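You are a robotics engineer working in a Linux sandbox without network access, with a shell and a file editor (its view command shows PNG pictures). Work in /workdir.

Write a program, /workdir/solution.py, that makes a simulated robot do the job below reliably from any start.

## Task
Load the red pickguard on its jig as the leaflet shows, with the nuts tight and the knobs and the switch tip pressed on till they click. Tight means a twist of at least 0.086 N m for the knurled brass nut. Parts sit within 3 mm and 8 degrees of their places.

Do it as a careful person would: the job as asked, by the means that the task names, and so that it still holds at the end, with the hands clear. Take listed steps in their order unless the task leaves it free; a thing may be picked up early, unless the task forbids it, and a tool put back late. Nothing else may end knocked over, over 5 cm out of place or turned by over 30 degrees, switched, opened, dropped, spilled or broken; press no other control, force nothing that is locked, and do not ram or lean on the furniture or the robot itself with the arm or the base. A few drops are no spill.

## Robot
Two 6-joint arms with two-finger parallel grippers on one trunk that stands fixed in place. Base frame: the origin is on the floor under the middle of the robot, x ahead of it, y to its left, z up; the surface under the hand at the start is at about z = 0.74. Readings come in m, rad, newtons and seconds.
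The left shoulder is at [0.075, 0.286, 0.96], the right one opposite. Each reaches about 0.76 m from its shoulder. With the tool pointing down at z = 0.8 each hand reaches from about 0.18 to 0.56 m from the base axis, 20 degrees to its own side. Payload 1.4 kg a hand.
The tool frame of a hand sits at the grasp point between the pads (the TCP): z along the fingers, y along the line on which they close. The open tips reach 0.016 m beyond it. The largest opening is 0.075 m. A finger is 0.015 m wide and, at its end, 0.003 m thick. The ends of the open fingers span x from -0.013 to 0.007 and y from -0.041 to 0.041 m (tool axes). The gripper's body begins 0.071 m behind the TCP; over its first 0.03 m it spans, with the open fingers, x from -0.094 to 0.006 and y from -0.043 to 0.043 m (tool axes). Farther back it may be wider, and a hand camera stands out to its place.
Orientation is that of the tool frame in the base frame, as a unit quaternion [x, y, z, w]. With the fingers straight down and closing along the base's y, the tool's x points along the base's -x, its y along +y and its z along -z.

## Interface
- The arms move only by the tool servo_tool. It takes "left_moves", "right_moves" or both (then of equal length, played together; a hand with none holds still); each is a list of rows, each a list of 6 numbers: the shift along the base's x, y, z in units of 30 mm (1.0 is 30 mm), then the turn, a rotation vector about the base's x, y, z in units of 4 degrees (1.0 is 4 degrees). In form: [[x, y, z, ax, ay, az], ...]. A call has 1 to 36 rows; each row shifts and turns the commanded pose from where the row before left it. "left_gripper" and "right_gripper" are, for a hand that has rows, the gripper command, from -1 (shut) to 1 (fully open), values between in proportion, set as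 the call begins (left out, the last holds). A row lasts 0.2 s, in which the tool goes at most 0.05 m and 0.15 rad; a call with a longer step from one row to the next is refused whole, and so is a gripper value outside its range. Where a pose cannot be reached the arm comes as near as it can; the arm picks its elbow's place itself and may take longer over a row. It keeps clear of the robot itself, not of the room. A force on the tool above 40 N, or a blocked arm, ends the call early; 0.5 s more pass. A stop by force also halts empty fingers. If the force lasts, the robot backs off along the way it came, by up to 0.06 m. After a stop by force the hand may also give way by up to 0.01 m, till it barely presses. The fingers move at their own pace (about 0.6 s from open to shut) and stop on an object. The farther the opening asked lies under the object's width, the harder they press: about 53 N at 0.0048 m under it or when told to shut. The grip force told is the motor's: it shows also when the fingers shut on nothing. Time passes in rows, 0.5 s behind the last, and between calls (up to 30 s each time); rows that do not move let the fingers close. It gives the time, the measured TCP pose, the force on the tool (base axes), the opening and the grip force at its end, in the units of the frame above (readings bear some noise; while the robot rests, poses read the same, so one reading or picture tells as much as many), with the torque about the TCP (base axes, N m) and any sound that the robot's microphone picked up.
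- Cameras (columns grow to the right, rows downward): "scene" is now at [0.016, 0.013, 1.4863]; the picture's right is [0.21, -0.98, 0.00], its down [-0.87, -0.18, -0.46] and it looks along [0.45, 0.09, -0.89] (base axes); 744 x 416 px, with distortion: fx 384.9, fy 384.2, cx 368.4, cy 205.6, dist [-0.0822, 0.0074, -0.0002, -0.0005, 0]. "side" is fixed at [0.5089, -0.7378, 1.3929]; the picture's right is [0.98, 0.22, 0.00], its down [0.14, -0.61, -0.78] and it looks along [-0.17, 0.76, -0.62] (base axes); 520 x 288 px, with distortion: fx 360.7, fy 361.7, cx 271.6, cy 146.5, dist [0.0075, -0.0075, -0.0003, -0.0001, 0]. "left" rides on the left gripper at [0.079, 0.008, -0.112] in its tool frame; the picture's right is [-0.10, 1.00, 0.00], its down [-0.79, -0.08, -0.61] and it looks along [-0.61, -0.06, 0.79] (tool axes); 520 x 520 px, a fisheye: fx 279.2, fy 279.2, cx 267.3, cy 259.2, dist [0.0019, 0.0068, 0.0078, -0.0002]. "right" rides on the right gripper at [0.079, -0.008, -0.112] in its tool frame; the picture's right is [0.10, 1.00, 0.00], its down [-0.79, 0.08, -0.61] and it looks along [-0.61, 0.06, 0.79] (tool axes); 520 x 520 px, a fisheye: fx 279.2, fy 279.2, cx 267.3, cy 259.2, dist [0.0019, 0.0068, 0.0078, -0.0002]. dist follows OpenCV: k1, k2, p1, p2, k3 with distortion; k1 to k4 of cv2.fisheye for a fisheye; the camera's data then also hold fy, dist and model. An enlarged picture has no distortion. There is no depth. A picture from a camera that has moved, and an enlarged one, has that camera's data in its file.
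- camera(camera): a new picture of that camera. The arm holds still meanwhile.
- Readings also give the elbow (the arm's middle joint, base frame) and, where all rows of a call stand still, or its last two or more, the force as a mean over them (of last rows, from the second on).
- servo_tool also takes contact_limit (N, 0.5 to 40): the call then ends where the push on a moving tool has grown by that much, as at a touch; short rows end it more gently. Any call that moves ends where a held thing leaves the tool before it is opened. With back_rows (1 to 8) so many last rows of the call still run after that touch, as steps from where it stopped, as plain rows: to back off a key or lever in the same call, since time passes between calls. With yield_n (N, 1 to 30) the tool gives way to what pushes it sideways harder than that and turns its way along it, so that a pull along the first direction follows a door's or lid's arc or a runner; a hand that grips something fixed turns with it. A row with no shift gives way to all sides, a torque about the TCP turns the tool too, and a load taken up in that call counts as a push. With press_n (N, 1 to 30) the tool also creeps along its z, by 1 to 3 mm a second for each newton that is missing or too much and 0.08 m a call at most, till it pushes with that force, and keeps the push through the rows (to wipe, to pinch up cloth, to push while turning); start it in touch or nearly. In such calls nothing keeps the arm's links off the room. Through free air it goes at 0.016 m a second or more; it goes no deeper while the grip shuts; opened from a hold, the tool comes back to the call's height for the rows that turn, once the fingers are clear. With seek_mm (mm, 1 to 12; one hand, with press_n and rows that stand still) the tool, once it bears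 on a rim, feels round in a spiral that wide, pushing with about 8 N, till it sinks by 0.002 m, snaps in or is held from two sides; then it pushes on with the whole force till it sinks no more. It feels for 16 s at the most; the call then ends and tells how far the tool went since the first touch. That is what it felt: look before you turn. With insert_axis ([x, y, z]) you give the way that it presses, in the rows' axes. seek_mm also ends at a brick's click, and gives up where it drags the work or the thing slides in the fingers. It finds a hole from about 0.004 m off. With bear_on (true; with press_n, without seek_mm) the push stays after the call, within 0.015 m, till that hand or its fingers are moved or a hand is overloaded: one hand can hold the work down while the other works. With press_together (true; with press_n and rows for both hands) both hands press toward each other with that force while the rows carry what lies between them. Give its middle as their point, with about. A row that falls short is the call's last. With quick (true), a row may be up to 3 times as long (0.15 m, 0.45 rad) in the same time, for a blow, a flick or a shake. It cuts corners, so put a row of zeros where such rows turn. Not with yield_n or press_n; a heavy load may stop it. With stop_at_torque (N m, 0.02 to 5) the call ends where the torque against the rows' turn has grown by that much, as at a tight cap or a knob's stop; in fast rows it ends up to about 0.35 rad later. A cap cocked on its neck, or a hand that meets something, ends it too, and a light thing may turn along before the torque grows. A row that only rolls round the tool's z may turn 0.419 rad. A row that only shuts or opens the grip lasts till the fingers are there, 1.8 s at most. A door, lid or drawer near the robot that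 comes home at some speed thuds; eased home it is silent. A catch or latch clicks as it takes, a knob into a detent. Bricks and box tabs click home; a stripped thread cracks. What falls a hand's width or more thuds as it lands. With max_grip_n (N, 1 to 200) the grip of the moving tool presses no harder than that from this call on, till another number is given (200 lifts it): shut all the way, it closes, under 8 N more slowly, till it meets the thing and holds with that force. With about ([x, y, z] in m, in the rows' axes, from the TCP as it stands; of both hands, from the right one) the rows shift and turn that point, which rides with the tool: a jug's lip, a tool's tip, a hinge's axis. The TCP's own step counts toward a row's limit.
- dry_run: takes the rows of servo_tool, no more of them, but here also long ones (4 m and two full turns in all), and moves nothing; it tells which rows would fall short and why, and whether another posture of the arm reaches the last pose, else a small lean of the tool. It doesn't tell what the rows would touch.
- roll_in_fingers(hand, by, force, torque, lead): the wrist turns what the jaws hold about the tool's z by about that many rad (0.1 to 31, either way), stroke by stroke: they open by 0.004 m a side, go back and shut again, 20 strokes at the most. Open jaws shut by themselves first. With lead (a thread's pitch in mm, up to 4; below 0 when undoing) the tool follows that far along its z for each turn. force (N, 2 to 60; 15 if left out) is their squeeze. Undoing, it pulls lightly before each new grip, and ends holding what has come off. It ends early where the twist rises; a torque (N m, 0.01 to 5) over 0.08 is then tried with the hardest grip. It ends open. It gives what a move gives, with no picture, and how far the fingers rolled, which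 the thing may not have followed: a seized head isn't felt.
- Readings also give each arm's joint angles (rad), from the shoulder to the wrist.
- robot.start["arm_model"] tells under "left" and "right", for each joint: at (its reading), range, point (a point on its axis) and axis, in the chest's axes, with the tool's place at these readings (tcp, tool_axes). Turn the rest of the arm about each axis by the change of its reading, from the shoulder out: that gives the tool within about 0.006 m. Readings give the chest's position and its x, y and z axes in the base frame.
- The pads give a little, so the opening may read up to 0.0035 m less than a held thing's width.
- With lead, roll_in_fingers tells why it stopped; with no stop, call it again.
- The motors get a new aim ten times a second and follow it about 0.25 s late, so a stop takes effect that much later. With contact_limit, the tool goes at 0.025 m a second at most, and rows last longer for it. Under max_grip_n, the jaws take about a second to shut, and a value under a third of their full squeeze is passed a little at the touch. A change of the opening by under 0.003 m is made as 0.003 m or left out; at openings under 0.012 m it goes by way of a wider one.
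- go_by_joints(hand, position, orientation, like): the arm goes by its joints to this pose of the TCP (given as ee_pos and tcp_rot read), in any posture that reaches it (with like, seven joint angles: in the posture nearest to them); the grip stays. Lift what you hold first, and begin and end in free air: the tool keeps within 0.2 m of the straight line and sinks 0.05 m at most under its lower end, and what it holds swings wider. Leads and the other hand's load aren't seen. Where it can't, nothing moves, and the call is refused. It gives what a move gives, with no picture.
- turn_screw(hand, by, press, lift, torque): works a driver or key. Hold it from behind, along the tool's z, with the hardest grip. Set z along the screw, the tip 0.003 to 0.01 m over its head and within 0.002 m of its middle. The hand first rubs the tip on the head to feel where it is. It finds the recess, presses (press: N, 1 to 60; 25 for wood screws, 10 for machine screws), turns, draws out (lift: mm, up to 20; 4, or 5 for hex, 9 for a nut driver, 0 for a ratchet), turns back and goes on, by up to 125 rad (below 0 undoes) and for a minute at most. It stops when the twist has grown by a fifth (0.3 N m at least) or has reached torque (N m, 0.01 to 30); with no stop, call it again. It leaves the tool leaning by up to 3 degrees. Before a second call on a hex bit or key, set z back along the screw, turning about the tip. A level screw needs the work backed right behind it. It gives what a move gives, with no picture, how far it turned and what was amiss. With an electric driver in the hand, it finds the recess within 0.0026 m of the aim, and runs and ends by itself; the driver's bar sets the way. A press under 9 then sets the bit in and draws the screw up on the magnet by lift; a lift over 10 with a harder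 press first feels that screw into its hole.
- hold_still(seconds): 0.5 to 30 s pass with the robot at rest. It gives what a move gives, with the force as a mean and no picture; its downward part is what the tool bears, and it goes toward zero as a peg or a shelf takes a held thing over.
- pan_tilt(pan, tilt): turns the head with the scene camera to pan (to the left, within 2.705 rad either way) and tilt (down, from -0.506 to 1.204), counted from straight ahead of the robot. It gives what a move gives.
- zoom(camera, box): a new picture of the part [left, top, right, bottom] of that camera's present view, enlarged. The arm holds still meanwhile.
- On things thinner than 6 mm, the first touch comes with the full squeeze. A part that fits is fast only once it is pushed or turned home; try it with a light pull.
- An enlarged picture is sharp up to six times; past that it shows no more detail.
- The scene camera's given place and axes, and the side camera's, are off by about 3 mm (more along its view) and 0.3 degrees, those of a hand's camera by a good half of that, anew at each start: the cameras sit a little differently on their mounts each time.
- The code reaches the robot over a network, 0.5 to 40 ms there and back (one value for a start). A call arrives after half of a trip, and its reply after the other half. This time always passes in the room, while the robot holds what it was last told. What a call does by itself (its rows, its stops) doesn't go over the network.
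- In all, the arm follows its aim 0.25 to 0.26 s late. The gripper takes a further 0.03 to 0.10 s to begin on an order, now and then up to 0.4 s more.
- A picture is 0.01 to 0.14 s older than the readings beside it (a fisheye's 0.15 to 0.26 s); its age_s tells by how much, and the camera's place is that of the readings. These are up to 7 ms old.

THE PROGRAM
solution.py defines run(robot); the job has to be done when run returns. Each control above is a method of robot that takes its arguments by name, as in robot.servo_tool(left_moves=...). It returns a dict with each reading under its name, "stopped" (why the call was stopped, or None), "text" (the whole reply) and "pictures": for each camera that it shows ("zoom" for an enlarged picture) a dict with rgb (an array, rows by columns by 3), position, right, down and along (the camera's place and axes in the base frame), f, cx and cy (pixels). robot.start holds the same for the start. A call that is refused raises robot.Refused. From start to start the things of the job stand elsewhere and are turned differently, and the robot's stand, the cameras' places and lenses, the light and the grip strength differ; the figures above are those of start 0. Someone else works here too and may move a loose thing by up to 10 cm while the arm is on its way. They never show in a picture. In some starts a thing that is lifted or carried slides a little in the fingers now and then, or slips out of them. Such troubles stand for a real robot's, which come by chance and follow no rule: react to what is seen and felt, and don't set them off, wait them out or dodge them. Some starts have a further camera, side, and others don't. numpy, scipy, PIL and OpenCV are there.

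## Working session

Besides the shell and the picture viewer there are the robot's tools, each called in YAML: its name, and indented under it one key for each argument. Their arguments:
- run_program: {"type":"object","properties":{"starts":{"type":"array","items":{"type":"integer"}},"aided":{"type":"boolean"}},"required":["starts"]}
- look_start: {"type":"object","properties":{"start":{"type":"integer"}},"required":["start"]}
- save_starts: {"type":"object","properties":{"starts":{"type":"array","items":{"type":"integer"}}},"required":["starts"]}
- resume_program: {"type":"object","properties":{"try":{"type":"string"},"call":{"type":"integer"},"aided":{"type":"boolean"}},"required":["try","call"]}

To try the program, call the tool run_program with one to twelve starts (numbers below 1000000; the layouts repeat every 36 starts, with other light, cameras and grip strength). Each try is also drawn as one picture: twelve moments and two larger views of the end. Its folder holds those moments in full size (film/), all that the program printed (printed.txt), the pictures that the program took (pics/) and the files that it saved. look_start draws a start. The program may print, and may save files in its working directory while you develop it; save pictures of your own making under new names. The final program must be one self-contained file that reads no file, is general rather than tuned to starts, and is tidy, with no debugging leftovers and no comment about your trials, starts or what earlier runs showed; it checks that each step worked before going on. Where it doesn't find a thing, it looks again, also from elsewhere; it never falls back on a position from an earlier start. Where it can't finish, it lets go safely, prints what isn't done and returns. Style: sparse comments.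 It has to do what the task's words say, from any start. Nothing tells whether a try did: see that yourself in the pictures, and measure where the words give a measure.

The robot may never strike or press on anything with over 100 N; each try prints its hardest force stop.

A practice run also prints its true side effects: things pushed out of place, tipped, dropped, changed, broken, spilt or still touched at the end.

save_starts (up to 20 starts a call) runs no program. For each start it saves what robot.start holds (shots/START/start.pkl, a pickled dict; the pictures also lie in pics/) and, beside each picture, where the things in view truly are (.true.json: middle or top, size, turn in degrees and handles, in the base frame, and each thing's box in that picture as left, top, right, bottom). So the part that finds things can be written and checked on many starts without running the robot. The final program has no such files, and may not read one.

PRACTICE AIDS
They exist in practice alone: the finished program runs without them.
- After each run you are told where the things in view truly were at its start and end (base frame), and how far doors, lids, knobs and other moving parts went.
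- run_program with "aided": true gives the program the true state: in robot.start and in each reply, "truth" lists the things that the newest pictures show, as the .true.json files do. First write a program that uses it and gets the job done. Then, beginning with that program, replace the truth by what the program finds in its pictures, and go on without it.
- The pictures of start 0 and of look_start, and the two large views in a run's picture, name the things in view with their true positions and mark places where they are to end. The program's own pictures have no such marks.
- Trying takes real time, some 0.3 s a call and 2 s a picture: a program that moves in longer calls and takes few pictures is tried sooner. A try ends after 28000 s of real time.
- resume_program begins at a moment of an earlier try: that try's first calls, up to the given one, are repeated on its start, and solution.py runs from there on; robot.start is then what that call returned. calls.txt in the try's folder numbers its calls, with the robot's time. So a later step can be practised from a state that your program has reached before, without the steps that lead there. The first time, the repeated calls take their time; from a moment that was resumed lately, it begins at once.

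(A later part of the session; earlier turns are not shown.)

```bash
cd /workdir/dev && ls -la && wc -l p[0-9]*.py d_*.py && cat mk.sh lib.sh && cat p0_kin.py p1_cam.py
```

```text
total 1172
drwxr-xr-x 2 agent agent   4096 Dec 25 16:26 .
drwxr-xr-x 7 agent agent   4096 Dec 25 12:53 ..
-rw-r--r-- 1 agent agent  85504 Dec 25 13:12 arm.pkl
-rw-r--r-- 1 agent agent   2069 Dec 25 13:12 armfit.py
-rw-r--r-- 1 agent agent   1551 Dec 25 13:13 armfit2.py
-rw-r--r-- 1 agent agent 117419 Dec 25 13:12 ba.pkl
-rw-r--r-- 1 agent agent   2959 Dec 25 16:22 ba_all.pkl
-rw-r--r-- 1 agent agent   6114 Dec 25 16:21 ba_all.py
-rw-r--r-- 1 agent agent   1483 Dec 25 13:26 ba_guard.py
-rw-r--r-- 1 agent agent   5123 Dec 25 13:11 ba_jig.py
-rw-r--r-- 1 agent agent   5515 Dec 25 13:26 ba_part.py
-rw-r--r-- 1 agent agent   4509 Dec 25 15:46 d_log.py
-rw-r--r-- 1 agent agent  16588 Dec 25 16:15 d_res.py
-rw-r--r-- 1 agent agent   1257 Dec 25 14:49 d_spy.py
-rw-r--r-- 1 agent agent    786 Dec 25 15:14 d_sw.py
-rw-r--r-- 1 agent agent   1950 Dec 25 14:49 d_truth.py
-rw-r--r-- 1 agent agent    437 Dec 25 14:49 d_x1.py
-rw-r--r-- 1 agent agent   1248 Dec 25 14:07 d_x2.py
-rw-r--r-- 1 agent agent   2110 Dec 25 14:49 d_x3.py
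-rw-r--r-- 1 agent agent   2217 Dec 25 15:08 d_x4.py
-rw-r--r-- 1 agent agent   1310 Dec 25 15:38 d_x5.py
-rw-r--r-- 1 agent agent   1794 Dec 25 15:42 d_x6.py
-rw-r--r-- 1 agent agent   1599 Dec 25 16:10 d_x7.py
-rw-r--r-- 1 agent agent 321527 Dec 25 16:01 det.pkl
-rw-r--r-- 1 agent agent   2317 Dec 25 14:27 fake.py
-rw-r--r-- 1 agent agent    872 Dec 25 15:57 fg.py
-rw-r--r-- 1 agent agent   1249 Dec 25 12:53 kin0.py
-rw-r--r-- 1 agent agent    262 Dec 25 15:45 last.py
-rw-r--r-- 1 agent agent   1495 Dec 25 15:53 lf.py
-rw-r--r-- 1 agent agent  72104 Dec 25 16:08 lib.py
-rw-r--r-- 1 agent agent     41 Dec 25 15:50 lib.sh
-rw-r--r-- 1 agent agent   1698 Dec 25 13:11 logs.py
-rwxr-xr-x 1 agent agent    137 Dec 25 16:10 mk.sh
-rw-r--r-- 1 agent agent    961 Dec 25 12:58 mont.py
-rw-r--r-- 1 agent agent 157802 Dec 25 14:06 moves.pkl
-rw-r--r-- 1 agent agent   4741 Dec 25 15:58 p0_kin.py
-rw-r--r-- 1 agent agent   3377 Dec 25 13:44 p1_cam.py
-rw-r--r-- 1 agent agent   5242 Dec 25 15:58 p2_shape.py
-rw-r--r-- 1 agent agent   5884 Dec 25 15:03 p3_fit.py
-rw-r--r-- 1 agent agent   7476 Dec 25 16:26 p4_things.py
-rw-r--r-- 1 agent agent   2261 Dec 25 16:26 p5_find.py
-rw-r--r-- 1 agent agent   6614 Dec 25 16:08 p5_g_detect.py
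-rw-r--r-- 1 agent agent  12731 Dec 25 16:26 p6_arm.py
-rw-r--r-- 1 agent agent   9695 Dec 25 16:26 p7_plan.py
-rw-r--r-- 1 agent agent  14879 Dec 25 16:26 p8_job.py
-rw-r--r-- 1 agent agent  14482 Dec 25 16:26 p9_job.py
-rw-r--r-- 1 agent agent    812 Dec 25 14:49 res.py
-rw-r--r-- 1 agent agent  69542 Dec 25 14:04 sight.pkl
-rw-r--r-- 1 agent agent   1174 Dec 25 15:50 sv.py
-rw-r--r-- 1 agent agent    352 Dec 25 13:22 t1.py
-rw-r--r-- 1 agent agent    643 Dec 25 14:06 t10.py
-rw-r--r-- 1 agent agent    471 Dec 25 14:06 t11.py
-rw-r--r-- 1 agent agent    853 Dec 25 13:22 t2.py
-rw-r--r-- 1 agent agent   2220 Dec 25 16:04 t20.py
-rw-r--r-- 1 agent agent    652 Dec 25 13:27 t3.py
-rw-r--r-- 1 agent agent    724 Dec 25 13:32 t4.py
-rw-r--r-- 1 agent agent   1619 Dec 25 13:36 t5.py
-rw-r--r-- 1 agent agent    803 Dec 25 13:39 t6.py
-rw-r--r-- 1 agent agent   1724 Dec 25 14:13 t7.py
-rw-r--r-- 1 agent agent    560 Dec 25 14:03 t8.py
-rw-r--r-- 1 agent agent    251 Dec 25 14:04 t9.py
-rw-r--r-- 1 agent agent    489 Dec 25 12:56 t_kin.py
-rw-r--r-- 1 agent agent    834 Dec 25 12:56 x1.py
-rw-r--r-- 1 agent agent   1994 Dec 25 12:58 x2.py
-rw-r--r-- 1 agent agent   1188 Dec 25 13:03 x3.py
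-rw-r--r-- 1 agent agent   2149 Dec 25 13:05 x4.py
-rw-r--r-- 1 agent agent   1815 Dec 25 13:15 x5.py
-rw-r--r-- 1 agent agent    850 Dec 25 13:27 x6.py
-rw-r--r-- 1 agent agent   1906 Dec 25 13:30 x7.py
-rw-r--r-- 1 agent agent   1061 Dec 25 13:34 x8.py
-rw-r--r-- 1 agent agent   2152 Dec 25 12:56 x_base.py
   140 p0_kin.py
    68 p1_cam.py
   140 p2_shape.py
   118 p3_fit.py
   136 p4_things.py
    53 p5_find.py
   120 p5_g_detect.py
   253 p6_arm.py
   196 p7_plan.py
   264 p8_job.py
   279 p9_job.py
    78 d_log.py
    10 d_res.py
    19 d_spy.py
    11 d_sw.py
    26 d_truth.py
    12 d_x1.py
    23 d_x2.py
    35 d_x3.py
    34 d_x4.py
    21 d_x5.py
    26 d_x6.py
    25 d_x7.py
  2087 total
#!/bin/bash
cd /workdir/dev; cat p[0-9]*.py "$@" > ../solution.py; python -c "import ast;ast.parse(open('/workdir/solution.py').read())"
cd /workdir/dev; cat p[0-9]*.py > lib.py
from collections import namedtuple
from copy import copy

import numpy as np
import cv2
from scipy.optimize import least_squares
from scipy.spatial import ConvexHull
from scipy.spatial.transform import Rotation

PI = np.pi
SIDES = ("left", "right")
DOWN = np.diag([-1.0, 1.0, -1.0])


def rot(v):
    return Rotation.from_rotvec(np.array(v, float)).as_matrix()


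def rotvec(R):
    return Rotation.from_matrix(R).as_rotvec()


def rot_z(a):
    c, s = np.cos(a), np.sin(a)
    return np.array([[c, -s, 0], [s, c, 0], [0, 0, 1.0]])


def rot_y(a):
    c, s = np.cos(a), np.sin(a)
    return np.array([[c, 0, s], [0, 1.0, 0], [-s, 0, c]])


def rot_x(a):
    c, s = np.cos(a), np.sin(a)
    return np.array([[1.0, 0, 0], [0, c, -s], [0, s, c]])


def pose(p=(0, 0, 0), R=None):
    T = np.eye(4)
    T[:3, 3] = p
    if R is not None:
        T[:3, :3] = R
    return T


def flat_pose(x, y, z, yaw):
    return pose((x, y, z), rot_z(yaw))


def inv(T):
    return pose(-T[:3, :3].T @ T[:3, 3], T[:3, :3].T)


def apply(T, pts):
    return np.asarray(pts) @ T[:3, :3].T + T[:3, 3]


def shifted(T, d):
    return pose(T[:3, 3] + np.asarray(d), T[:3, :3])


def yaw_of(T):
    return np.arctan2(T[1, 0], T[0, 0])


def wrap(a, period=2 * PI):
    return (a + period / 2) % period - period / 2


def norm(v):
    return float(np.linalg.norm(v))


# Joint values used here: base yaw, shoulder, elbow, wrist pitch, wrist lean, wrist roll.
JOINT_LOW = np.array([-2.55, -1.535, 0.035, -1.535, -1.535, -2.059])
JOINT_HIGH = np.array([2.55, 2.059, 3.054, 1.535, 1.535, 2.059])
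UPPER, FORE, FORE_BEND = 0.264, np.hypot(0.245, 0.06), np.arctan2(0.06, 0.245)
WRIST_DROP, WRIST_IN_TOOL = 0.074, np.array([-0.044, 0.0, -0.1663])
ARM_ROOT = {"left": np.array([0.06, 0.3, 0.96]), "right": np.array([0.06, -0.3, 0.96])}


def arm_points(side, q):
    """Shoulder, elbow, wrist pitch joint and wrist centre, and the tool's pose."""
    Z = rot_z(q[0])
    bend, pitch = q[1] + q[2] - PI / 2 - FORE_BEND, q[1] + q[2] + q[3] - PI
    shoulder = ARM_ROOT[side] + Z @ [0.02, 0, 0]
    elbow = shoulder + Z @ [UPPER * np.sin(q[1]), 0, UPPER * np.cos(q[1])]
    knuckle = elbow + Z @ [FORE * np.cos(bend), 0, -FORE * np.sin(bend)]
    wrist = knuckle + Z @ rot_y(pitch) @ [0, 0, -WRIST_DROP]
    R = Z @ rot_y(pitch) @ rot_x(q[4]) @ rot_z(q[5]) @ DOWN
    return np.array([shoulder, elbow, knuckle, wrist]), pose(wrist - R @ WRIST_IN_TOOL, R)


def fk(side, q):
    return arm_points(side, q)[1]


def ik(side, T):
    """Joint values for one pose or a stack of poses; NaN where it is out of reach."""
    R = T[..., :3, :3]
    w = T[..., :3, 3] + R @ WRIST_IN_TOOL - ARM_ROOT[side]
    q1 = np.arctan2(w[..., 1], w[..., 0])
    c, s = np.cos(q1)[..., None], np.sin(q1)[..., None]
    M = R @ DOWN
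    m0, m1, m2 = c * M[..., 0, :] + s * M[..., 1, :], c * M[..., 1, :] - s * M[..., 0, :], M[..., 2, :]
    pitch = np.arctan2(m0[..., 2], m2[..., 2])
    q5 = np.arcsin(np.clip(-m1[..., 2], -1, 1))
    q6 = np.arctan2(m1[..., 0], m1[..., 1])
    r = np.hypot(w[..., 0], w[..., 1]) - 0.02 + WRIST_DROP * np.sin(pitch)
    h = w[..., 2] + WRIST_DROP * np.cos(pitch)
    with np.errstate(invalid="ignore"):
        bend = np.arccos((r * r + h * h - UPPER ** 2 - FORE ** 2) / (2 * UPPER * FORE))
    q2 = np.arctan2(r, h) - np.arctan2(FORE * np.sin(bend), UPPER + FORE * np.cos(bend))
    q3 = bend + FORE_BEND
    return np.stack([q1, q2, q3, pitch + PI - q2 - q3, q5, q6], -1)


def joint_margin(q):
    """Distance to the nearest joint stop or to the stretched elbow; -1 where out of reach."""
    m = np.minimum(q - JOINT_LOW, JOINT_HIGH - q).min(-1)
    return np.nan_to_num(np.minimum(m, 0.5 * (q[..., 2] - FORE_BEND - 0.2)), nan=-1.0)


def jacobian(side, q, point=(0, 0, 0)):
    """Motion of a point given in the tool's axes, and the tool's turn, for each joint."""
    (shoulder, elbow, knuckle, wrist), T = arm_points(side, q)
    Z = rot_z(q[0])
    axes = np.array([Z[:, 2], Z[:, 1], Z[:, 1], Z[:, 1], Z @ rot_y(q[1] + q[2] + q[3] - PI)[:, 0], -T[:3, 2]])
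    origins = np.array([ARM_ROOT[side], shoulder, elbow, knuckle, wrist, wrist])
    return np.vstack([np.cross(axes, apply(T, point) - origins).T, axes.T])


def gravity_torque(side, q):
    (shoulder, elbow, knuckle, wrist), T = arm_points(side, q)
    centres = np.array([(shoulder + elbow) / 2, (elbow + knuckle) / 2, (knuckle + wrist) / 2, wrist,
                        apply(T, [-0.04, 0, -0.09])])
    weights = 9.81 * np.array([1.2, 1.0, 0.45, 0.4, 0.75])
    ahead = rot_z(q[0])[:, 0]
    pitching = [weights[k:] @ ((centres[k:] - joint) @ ahead) for k, joint in enumerate((shoulder, elbow, knuckle))]
    return np.r_[0, pitching, -weights[4] * jacobian(side, q, [-0.04, 0, -0.09])[2, 4:]]


class View:
    """A picture with its lens and the camera's pose (x right, y down, z along the view)."""

    def __init__(self, data):
        self.rgb = np.ascontiguousarray(data["rgb"])
        self.h, self.w = self.rgb.shape[:2]
        axes = np.array([data["right"], data["down"], data["along"]], float).T
        self.T = pose(data["position"], Rotation.from_matrix(axes).as_matrix())
        self.f = np.array([data["f"], data.get("fy", data["f"])], float)
        self.c = np.array([data["cx"], data["cy"]], float)
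        self.model = data.get("model")
        self.dist = np.array(data.get("dist", np.zeros(5)), float)
        self.tool = None

    def pixels(self, pts):
        """Pixels of points given in the camera's own axes."""
        k = self.dist
        if self.model == "fisheye":
            r = np.maximum(np.hypot(pts[..., 0], pts[..., 1]), 1e-9)
            t = np.arctan2(r, pts[..., 2])
            t2 = t * t
            xy = pts[..., :2] * (t * (1 + t2 * (k[0] + t2 * (k[1] + t2 * (k[2] + t2 * k[3])))) / r)[..., None]
        else:
            xy = pts[..., :2] / np.maximum(pts[..., 2:], 1e-3)
            if self.model:
                r2 = np.minimum((xy * xy).sum(-1, keepdims=True), 3.0)
                xy = xy * (1 + r2 * (k[0] + r2 * k[1]))
        return xy * self.f + self.c

    def project(self, pts):
        return self.pixels(apply(inv(self.T), pts))

    def inside(self, uv, border=0):
        return ((uv[..., 0] >= border) & (uv[..., 0] <= self.w - 1 - border)
                & (uv[..., 1] >= border) & (uv[..., 1] <= self.h - 1 - border))

    def on_plane(self, uv, z):
        """Where the rays of these pixels of an enlarged picture meet a level plane."""
        xy = (np.asarray(uv, float) - self.c) / self.f
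        rays = np.concatenate([xy, np.ones_like(xy[..., :1])], -1) @ self.T[:3, :3].T
        return self.T[:3, 3] + rays * ((z - self.T[2, 3]) / rays[..., 2:])

    def sample(self, uv, image=None):
        uv = np.asarray(uv, np.float32)
        grid = uv if uv.ndim == 3 else uv[None]
        out = cv2.remap(self.rgb if image is None else image, grid[..., 0], grid[..., 1],
                        cv2.INTER_LINEAR, borderMode=cv2.BORDER_REPLICATE)
        return out if uv.ndim == 3 else out[0]


def level_view(views, z, low, high, cell):
    """Pictures from one place joined into one that looks straight down on a part of the plane at z."""
    eye = views[0].T[:3, 3]
    rows, columns = np.ceil((np.array(high) - low) / cell).astype(int)
    flat = View(dict(rgb=np.zeros((rows, columns, 3), np.uint8), position=eye, right=[0, -1, 0], down=[-1, 0, 0],
                     along=[0, 0, -1], f=(eye[2] - z) / cell, cx=(high[1] - eye[1]) / cell, cy=(high[0] - eye[0]) / cell))
    pts = flat.on_plane(np.stack(np.meshgrid(np.arange(columns), np.arange(rows)), -1), z).astype(np.float32)
    total, weights = np.zeros((rows, columns, 3), np.float32), np.zeros((rows, columns), np.float32)
    for view in views:
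        uv = view.project(pts).astype(np.float32)
        weight = np.clip(np.minimum(uv, [view.w - 1, view.h - 1] - uv).min(-1), 0, 40).astype(np.float32) ** 2
        total += view.sample(uv) * weight[..., None]
        weights += weight
    flat.rgb, flat.covered = (total / np.maximum(weights, 1e-6)[..., None] + 0.5).astype(np.uint8), weights > 0
    flat.cell = cell
    return flat
```

```bash
cd /workdir/dev && cat p2_shape.py p3_fit.py p4_things.py
```

```text
MM = 0.001


def ring(r, n=24, centre=(0, 0), start=0.0):
    a = start + np.arange(n) * 2 * PI / n
    return np.c_[centre[0] + r * np.cos(a), centre[1] + r * np.sin(a)]


def rectangle(x0, x1, y0, y1):
    return np.array([[x0, y0], [x1, y0], [x1, y1], [x0, y1]], float)


def box(length, width):
    return rectangle(-length / 2, length / 2, -width / 2, width / 2)


def stadium(length, width, n=10):
    a = np.linspace(-PI / 2, PI / 2, n + 1)
    end = np.c_[(length - width) / 2 + width / 2 * np.cos(a), width / 2 * np.sin(a)]
    return np.vstack([end, -end])


def tapered(half_length, half_width, straight, end):
    half = np.array([[straight, -half_width], [half_length, -end], [half_length, end], [straight, half_width]])
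    return np.vstack([half, -half])


def placed(outline, x, y, degrees=0.0):
    return outline @ rot_z(np.radians(degrees))[:2, :2].T + [x, y]


def raised(outline, z):
    return np.c_[outline, np.full(len(outline), z)]


def loft(*levels):
    return np.array([raised(outline, z) for outline, z in levels])


def prism(outline, z0, z1):
    return loft((outline, z0), (outline, z1))


def lathe(*profile, n=28):
    return loft(*[(ring(r, n), z) for r, z in profile])


def unit(v):
    return v / np.linalg.norm(v, axis=-1, keepdims=True)


def line_samples(a, b, step, polarity, face1, face2, crease):
    """Rows of position, direction, polarity, the two faces' normals and a flag for sharp edges."""
    n = max(1, int(norm(b - a) / step + 0.437))
    margin = 0.06 if n > 1 else 0.0
    return [np.r_[(a + (b - a) * s) * MM, unit(b - a), polarity, face1, face2, crease]
            for s in margin + (1 - 2 * margin) * (np.arange(n) + 0.5) / n]


def mark(outline, z, polarity=0, step=2.0, closed=True, face=(0, 0, 1)):
    """Edges of an anticlockwise outline on a level face; polarity +1 if it is brighter inside, -1 if darker."""
    pts = raised(outline, z)
    pairs = zip(pts, np.roll(pts, -1, 0) if closed else pts[1:])
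    return np.array([row for a, b in pairs for row in line_samples(a, b, step, polarity * face[2], face, face, 1)])


def side_normals(body):
    return unit(np.cross(np.roll(body, -1, 1)[:-1] - body[:-1], body[1:] - body[:-1]))


def body_edges(body, step, creases):
    n = body.shape[1]
    faces = np.vstack([np.tile([0, 0, -1.0], (1, n, 1)), side_normals(body), np.tile([0, 0, 1.0], (1, n, 1))])
    rows = []
    for level, pts in enumerate(body):
        for i in range(n):
            pairs = [(pts[(i + 1) % n], faces[level, i], faces[level + 1, i])]
            if level + 1 < len(body):
                pairs.append((body[level + 1, i], faces[level + 1, i - 1], faces[level + 1, i]))
            for end, one, two in pairs:
                rows += line_samples(pts[i], end, step, 0, one, two, creases and one @ two < 0.6)
    return np.array(rows)


class Solid:
    """A convex body as the planes round it, from its corners in mm."""

    def __init__(self, corners):
        self.corners = np.reshape(corners, (-1, 3)) * MM
        planes = np.unique(ConvexHull(self.corners).equations.round(7), axis=0)
        self.normals, self.offsets = planes[:, :3], -planes[:, 3]

    def distance(self, pts):
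        return (pts @ self.normals.T - self.offsets).max(-1)

    def hides(self, eye, pts, grow=-0.00005):
        depth = self.offsets + grow - pts @ self.normals.T
        speed = (eye - pts) @ self.normals.T
        speed[np.abs(speed) < 1e-12] = 1e-12
        t = depth / speed
        return np.where(speed < 0, t, 0).max(1, initial=0) < np.where(speed > 0, t, 1).min(1, initial=1)


class Shape:
    """A thing's convex bodies with the edges that a camera can see on it; bulk only takes up room."""

    def __init__(self, bodies, marks=(), bulk=(), step=2.0, creases=True):
        self.solids = [Solid(body) for body in list(bodies) + list(bulk)]
        self.edges = np.vstack([body_edges(body, step, creases) for body in bodies] + list(marks))
        self.measure()

    def measure(self):
        self.corners = np.vstack([solid.corners for solid in self.solids])
        self.centre = (self.corners.min(0) + self.corners.max(0)) / 2
        self.radius = np.linalg.norm(self.corners - self.centre, axis=1).max()

    def moved(self, T):
        shape = copy(self)
        shape.solids = [Solid(apply(T, solid.corners) / MM) for solid in self.solids]
        shape.edges = self.edges.copy()
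        for k in (0, 3, 7, 10):
            shape.edges[:, k:k + 3] = self.edges[:, k:k + 3] @ T[:3, :3].T + (k == 0) * T[:3, 3]
        shape.measure()
        return shape

    def hides(self, eye, pts, grow=-0.00005):
        hidden = np.zeros(len(pts), bool)
        near = np.linalg.norm(np.cross(unit(pts - eye), self.centre - eye), axis=1) < self.radius + 0.002
        if near.any():
            hidden[near] = np.any([solid.hides(eye, pts[near], grow) for solid in self.solids], 0)
        return hidden

    def shown(self, eye):
        """Which edge samples can be seen from this point in the shape's own axes."""
        e = self.edges
        one, two = (((eye - e[:, :3]) * e[:, k:k + 3]).sum(1) > 0 for k in (7, 10))
        keep = np.flatnonzero((one != two) | (one & (e[:, 13] > 0)))
        return keep[~self.hides(eye, e[keep, :3])]


def tones(view, blur):
    """Smoothed brightness and two colour differences, on a scale where equal ratios count alike."""
    cache = view.__dict__.setdefault("tones", {})
    if blur not in cache:
        image = np.log(cv2.GaussianBlur(view.rgb.astype(np.float32), (0, 0), blur) + 25)
        mix = np.array([[0.33, 0.42, 0.25], [0.8, 0, -0.8], [0.5, -1.0, 0.5]], np.float32)
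        cache[blur] = cv2.transform(image, mix)
    return cache[blur]


def image_edges(view, C, samples):
    """Pixels and inward image normals of edge samples whose frame lies at C in the camera's."""
    uv = view.pixels(apply(C, samples[:, :3]))
    along = view.pixels(apply(C, samples[:, :3] + 1e-4 * samples[:, 3:6])) - uv
    along /= np.maximum(np.linalg.norm(along, axis=1, keepdims=True), 1e-9)
    return uv, np.c_[along[:, 1], -along[:, 0]]


def contrast(gradient, polarity):
    plain = np.sqrt((gradient ** 2).sum(-1))
    return np.where(polarity == 0, plain, np.maximum(gradient[..., 0] * polarity, 0))


def find_edges(view, uv, normal, polarity, reach):
    """How far along each normal the best edge lies, and its strength from 0 to 1."""
    step = max(1.0, reach / 10)
    blur = 0.7 if step < 1.3 else 1.5 if step < 2.6 else 3.0
    offsets = np.arange(-np.ceil(reach / step) - 2, np.ceil(reach / step) + 3) * step
    line = uv[:, None] + normal[:, None] * offsets[:, None]
    side = normal[:, None, ::-1] * [1.2, -1.2] * step
    profile = sum(view.sample(line + k * side, tones(view, blur)) for k in (-1, 0, 1)) / 3
    response = contrast(profile[:, 2:] - profile[:, :-2], polarity[:, None])
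    left, middle, right = response[:, :-2], response[:, 1:-1], response[:, 2:]
    strength = middle / (middle + 0.08)
    merit = strength * np.exp(-0.7 * (offsets[2:-2] / reach) ** 2) * ((middle >= left) & (middle > right))
    rows, best = np.arange(len(uv)), merit.argmax(1)
    a, b, c = left[rows, best], middle[rows, best], right[rows, best]
    fraction = np.clip(0.5 * (a - c) / np.minimum(a - 2 * b + c, -1e-6), -0.5, 0.5)
    return offsets[2:-2][best] + fraction * step, strength[rows, best] * (merit[rows, best] > 0)


def nudge(x):
    return pose(x[:3], rot(x[3:]))


def difference(A, B):
    """The small motion, in A's axes, that leads from A to B."""
    D = inv(A) @ B
    return np.r_[D[:3, 3], rotvec(D[:3, :3])]


Fit = namedtuple("Fit", "pose support count info")


def fit_pose(views, edges, start, prior, sigma, reaches=(10, 6, 4, 2.5, 2.5), scatter=3.0):
    """Moves a pose till its edges lie on those in the pictures, held near prior by sigma.

    edges(view, pose) gives the samples that can be seen; sigma is in the prior's axes."""
    T = start
    stiffness = np.diag(1 / np.array(sigma, float) ** 2) if np.ndim(sigma) == 1 else sigma
    support, count, info = 0.0, 0, np.zeros((6, 6))
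    for reach in reaches:
        found = []
        for view in views:
            samples = edges(view, T)
            uv, normal = image_edges(view, inv(view.T) @ T, samples)
            keep = view.inside(uv, 3)
            if keep.sum() > 3:
                samples, uv, normal = samples[keep], uv[keep], normal[keep]
                offset, strength = find_edges(view, uv, normal, samples[:, 6], reach)
                C = inv(view.T) @ T
                slopes = [((view.pixels(apply(C @ nudge(d), samples[:, :3])) - uv) * normal).sum(1) / 1e-5
                          for d in np.eye(6) * 1e-5]
                found.append(np.column_stack([offset, strength] + slopes))
        if not found:
            break
        found = np.vstack(found)
        offset, strength, J = found[:, 0], found[:, 1], found[:, 2:]
        pull, x = difference(T, prior), np.zeros(6)
        for width in reach * np.array([1.0, 0.6, 0.4, 0.3, 0.25, 0.25]):
            weight = strength ** 2 / (1 + ((offset - J @ x) / width) ** 2) ** 2 / (scatter * reach * 0.15) ** 2
            info = (J * weight[:, None]).T @ J
            x = np.linalg.solve(info + stiffness, J.T @ (weight * offset) + stiffness @ pull)
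        T = T @ nudge(x)
        fair = np.maximum(1.0, 0.00025 * np.linalg.norm(J[:, :3], axis=1))
        support, count = float(np.mean(strength * np.exp(-0.5 * ((offset - J @ x) / fair) ** 2))), len(found)
    return Fit(T, support, count, info)


def edge_maps(view, cell):
    """Coarse maps of edge strength for 16 directions: unsigned ones, then signed ones."""
    cache = view.__dict__.setdefault("maps", {})
    if cell not in cache:
        small = cv2.resize(tones(view, 0.7), None, fx=1 / cell, fy=1 / cell, interpolation=cv2.INTER_AREA)
        gx, gy = (cv2.Sobel(small, cv2.CV_32F, *d, scale=0.25) for d in ((1, 0), (0, 1)))
        along = [gx * np.cos(a) + gy * np.sin(a) for a in np.arange(16) * PI / 8]
        plain = [np.sqrt((g ** 2).sum(-1)) for g in along[:8]]
        maps = [plain[i] - 0.7 * plain[(i + 4) % 8] for i in range(8)] * 2
        maps += [g[..., 0] - 0.7 * np.abs(along[(i + 4) % 16][..., 0]) for i, g in enumerate(along)]
        maps = np.maximum(np.array(maps, np.float32), 0)
        cache[cell] = maps / (maps + 0.1)
    return cache[cell]


def shift_scores(view, T, samples, cell, span):
    """How well the edges match when their image is shifted by up to span cells."""
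    uv, normal = image_edges(view, inv(view.T) @ T, samples)
    maps = edge_maps(view, cell)
    layer = np.round(np.arctan2(normal[:, 1], normal[:, 0]) * 8 / PI + 8 * (samples[:, 6] < 0)).astype(int) % 16
    layer += 16 * (samples[:, 6] != 0)
    total, size = np.zeros((2 * span + 1,) * 2, np.float32), 2 * span + 1
    for k, (u, v) in zip(layer, np.round((uv + 0.5) / cell - 0.5).astype(int) - span):
        u0, v0 = max(u, 0), max(v, 0)
        patch = maps[k, v0:max(v + size, 0), u0:max(u + size, 0)]
        total[v0 - v:v0 - v + patch.shape[0], u0 - u:u0 - u + patch.shape[1]] += patch
    return total / max(len(samples), 1)


TABLE, JIG_TOP = 0.74, 0.77
POLES = (np.arange(6) - 2.5) * 10.4
COIL_SPOTS = [(82, 34, 90), (22, 34, 90), (-38, 34, 80)]
POT_SPOTS = [(-38, -39, -90), (-83, -49, -90), (-118, -75, -90)]
SWITCH_SPOT = (14, -58, 40)
PEGS = [(116, 78), (120, -46), (-30, -84), (-70, 88)]
GUARD_FACE = np.array([
    [136.8, 87.7], [80.5, 99.3], [-85.7, 99.3], [-85.7, 75.8], [-64, 75.8], [-64, -7.2], [-108.8, -7.2],
    [-138.2, -38.6], [-138.2, -100.5], [24.5, -100.5], [74.6, -62.4], [136.8, -62.4], [136.8, -30.2],
    [119.4, 4.8], [107.1, 4.8], [107.1, 63.9], [136.8, 63.9]])


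def jig_shape():
    marks = [mark(box(296, 220), 0, 1, 6.0), mark(rectangle(-127, -113, 11.3, 86.6), 0, 0, 5.0)]
    marks += [mark(placed(tapered(42.5, 11, 27.1, 4.3), *spot), 0, -1, 3.0) for spot in COIL_SPOTS]
    for spot in POT_SPOTS:
        marks += [mark(placed(ring(12.9, 12)[2:11], *spot), 0, -1, 3.0, closed=False),
                  mark(placed(rectangle(10, 19, -9.5, 9.5), *spot), 0, -1, 3.0, closed=False)]
    marks += [mark(placed(box(40.9, 13), *SWITCH_SPOT), 0, -1, 3.0)] + [mark(ring(7, 16, peg), 5) for peg in PEGS]
    return Shape([], marks, bulk=[prism(box(296, 220), -30, 0)] + [prism(ring(7, 12, peg), 0, 5) for peg in PEGS])


def guard_shape():
    marks = [mark(GUARD_FACE, 2.3, -1, 4.0), mark(placed(box(30, 4.4), *SWITCH_SPOT), 2.3)]
    marks += [mark(placed(stadium(71.8, 19.6, 6), *spot), 2.3, 0, 3.0) for spot in COIL_SPOTS]
    marks += [mark(ring(5.1, 12, spot[:2]), 2.3) for spot in POT_SPOTS]
    pieces = [[0, 1, 2, 3, 16], [4, 5, 14, 15], [5, 6, 7, 8, 9, 10], [5, 10, 11, 12, 13]]
    return Shape([], marks, bulk=[prism(GUARD_FACE[piece], 0, 2.3) for piece in pieces])


def leaflet_shape():
    face = np.array([[0, -211, 0], [153, -211, 261], [153, 211, 261], [0, 211, 0]], float)
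    normal = unit(np.array([-261, 0, 153.0]))
    rim = [row for a, b in zip(face, np.roll(face, -1, 0)) for row in line_samples(a, b, 8.0, 1, normal, normal, 1)]
    depths = (0, 4, 10, 18, 28, 40, 60, 90, 120, 153)
    slices = [[[x, y, z] for x in pair for y in (-211, 211) for z in (-1, x * 261 / 153)] for pair in zip(depths, depths[1:])]
    return Shape([], [np.array(rim)], bulk=slices + [prism(rectangle(153, 200, -211, 211), 0, 261)])


def lying(kind, tilt, period, grips):
    R = rot(np.radians(tilt))
    corners = kind.shape.corners @ R.T
    rest = pose(-np.r_[(corners.min(0) + corners.max(0))[:2] / 2, corners[:, 2].min()], R)
    return Kind("lying " + kind.name, kind.shape.moved(rest), period, kind.colour, grips, kind, rest)


# A grip: directions of closing in degrees, width, height of the fingertips, and places along the part, in mm.
Grip = namedtuple("Grip", "directions width tips places cost", defaults=(((0, 0),), 0.0))
# A kind's colour is in tones against the jig's wood. A part that lies is a kind of its own, made from the upright one.
Kind = namedtuple("Kind", "name shape period colour grips upright rest", defaults=(None, (), None, None))
ROUND, ACROSS, LENGTHWISE = tuple(range(0, 360, 15)), (90, 270), (0, 180)
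ALONG = ((0, 0), (-10, 0), (10, 0))

JIG = Kind("jig", jig_shape(), 2 * PI)
LEAFLET = Kind("leaflet", leaflet_shape(), 2 * PI)
STAND = Kind("stand", Shape([prism(box(196, 118), -22, -0.5)], step=50), 2 * PI)
BAR = Kind("bar", Shape([prism(box(152, 28), 0, 14)], creases=False, step=4.0), PI)
SLAB = Shape([prism(rectangle(-200, 163, -435, 435), 798, 863)], step=500)
GUARD = Kind("pickguard", guard_shape(), 2 * PI, None, [Grip(ACROSS, 25.5, -3, ((-76.5, 87.5),))])
COIL = Kind("coil", Shape(
    [prism(tapered(42, 10.5, 27, 4.2), 0, 2.5), prism(stadium(64.8, 13.2), 2.5, 16.6), prism(stadium(65.3, 13.6), 16.6, 18)],
    [mark(ring(2.65, 10, (x, 0)), 18.7, 1) for x in POLES], creases=False),
    PI, (-1.1, -0.16, 0.07), [Grip(ACROSS, 14, 10, ALONG), Grip(LENGTHWISE, 65.6, 10, cost=0.3)])
COVER = Kind("cover", Shape(
    [loft((stadium(70.7, 18.6), 0), (stadium(70.7, 18.6), 17), (stadium(68.7, 16.6), 18.05))],
    [mark(ring(2.57, 10, (x, 0)), 18.05, -1) for x in POLES]),
    PI, (-0.02, -0.16, 0.02), [Grip(ACROSS, 18.4, 8, ALONG), Grip(LENGTHWISE, 70.4, 8, cost=0.7)])
POT = Kind("pot", Shape(
    [lathe((11.8, 0), (11.8, 10.6)), lathe((11.7, 10.6), (11.7, 13.5)), prism(rectangle(6, 18.4, -9.4, 9.4), 8.3, 10.6),
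     lathe((4.7, 13.5), (4.7, 21.6), n=16), lathe((2.9, 21.6), (2.9, 34.9), (2.2, 36), n=12)]),
    2 * PI, (-0.5, -0.14, 0.06), [Grip(ROUND, 9.5, 15)])
SWITCH = Kind("switch", Shape(
    [prism(box(39.7, 11.9), 4, 19.5), prism(box(39.7, 11.9), 19.5, 28.9), prism(box(49.9, 12), 28.9, 29.7),
     prism(box(6.7, 2), 29.7, 36.8), lathe((1.4, 36.8), (1.4, 45.1), (0.5, 45.7), n=10)], bulk=[prism(box(38, 10), 0, 4)]),
    PI, (-0.5, -0.29, 0.01), [Grip(ACROSS, 12, 24, ALONG), Grip(LENGTHWISE, 50, 25, cost=0.5)])
NUT = Kind("nut", Shape([lathe((7.5, 0), (7.5, 4.4), (7.0, 5))], [mark(ring(4.9, 16), 5), mark(ring(7.0, 28), 5)]),
           0, (-0.58, -0.17, 0.03), [Grip(ROUND, 15, 0.6)])
KNOB = Kind("knob", Shape([lathe((9.5, 0), (9.5, 15.5), (8.25, 17.3), (4, 18.7))],
                          [mark(ring(9.5, 28), 15.5), mark(ring(8.25, 28), 17.3)]),
            0, (-0.23, -0.36, 0.05), [Grip(ROUND, 19, 4)])
TIP = Kind("switch tip", Shape([lathe((5.5, 0), (5.5, 11.9), (4.8, 13.5), (2.5, 14.7), n=20)],
                               [mark(ring(2.4, 10), 0, face=(0, 0, -1))], step=1.5),
           0, (0.06, -0.16, 0.02), [Grip(ROUND, 11, 3)])
LYING_TIP = lying(TIP, (0, 90, 0), 2 * PI, [Grip(ACROSS, 11, 1, ((0, 0), (2, 0), (4, 0), (6, 0)))])
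PARTS = (COIL, COVER, SWITCH, POT, KNOB, NUT, LYING_TIP, TIP)
TOPS = {"jig": 0.0, "pickguard": 0.0023, "bar": 0.014}


class Thing:
    def __init__(self, kind, T):
        self.kind, self.shape, self.pose = kind, kind.shape, T
        self.name = (kind.upright or kind).name

    def centre(self):
        return apply(self.pose, self.shape.centre)


FINGER_SIDE = np.array([[7, 16], [-3, 16], [-55, -36], [-94, -48], [-94, -71], [7, -71]], float)


def finger_thickness(x, z):
    return np.interp(16 - z, [0, 25, 60, 87], [3, 8, 27, 27])


def finger_solid():
    inner = [[x, 0, z] for x, z in FINGER_SIDE[[0, 1, 2, 5]]] + [[-55, 0, -71]]
    return Solid(inner + [[7, 3, 16], [-3, 3, 16], [7, 30, -45], [-55, 22, -45], [7, 30, -71]])


FINGER = finger_solid()
PALM = Solid(prism(rectangle(-96, 8, -65, 65), -220, -64))


def hand_hides(eye, pts, opening):
    """Which points, in the tool's axes, lie behind the fingers or the palm."""
    hidden = PALM.hides(eye, pts, 0.002)
    for flip in ([1, 1, 1], [1, -1, 1]):
        shift = [0, opening / 2, 0]
        hidden |= FINGER.hides(eye * flip - shift, pts * flip - shift, 0.0012)
    return hidden


def hand_points():
    """Points on the hand in mm, and for each how far it moves with the opening."""
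    rim = np.vstack([np.linspace(a, b, n, endpoint=False) for a, b, n in zip(
        FINGER_SIDE, np.roll(FINGER_SIDE, -1, 0), (3, 9, 4, 2, 4, 1))] + [[[7, z] for z in (-45, -30, -15, -5, 3, 9, 13)]])
    fingers = [[x, s * y, z, s / 2] for x, z in rim for s in (1, -1) for y in (0, finger_thickness(x, z))]
    body = [[x, y, z, 0] for x in (-94, -60, -27, 6) for y in (-43, -15, 15, 43) for z in (-71, -101)]
    body += [[x, y, z, 0] for z, r in ((-125, 32), (-165, 42), (-205, 45)) for x, y in ring(r, 8, (-44, 0))]
    body += [[x, y, z, 0] for x in (64, 94) for y in (-22, 0, 22) for z in (-103, -133)] + [[35, 0, -115, 0]]
    return np.array(fingers + body, float)


HAND = hand_points()
```

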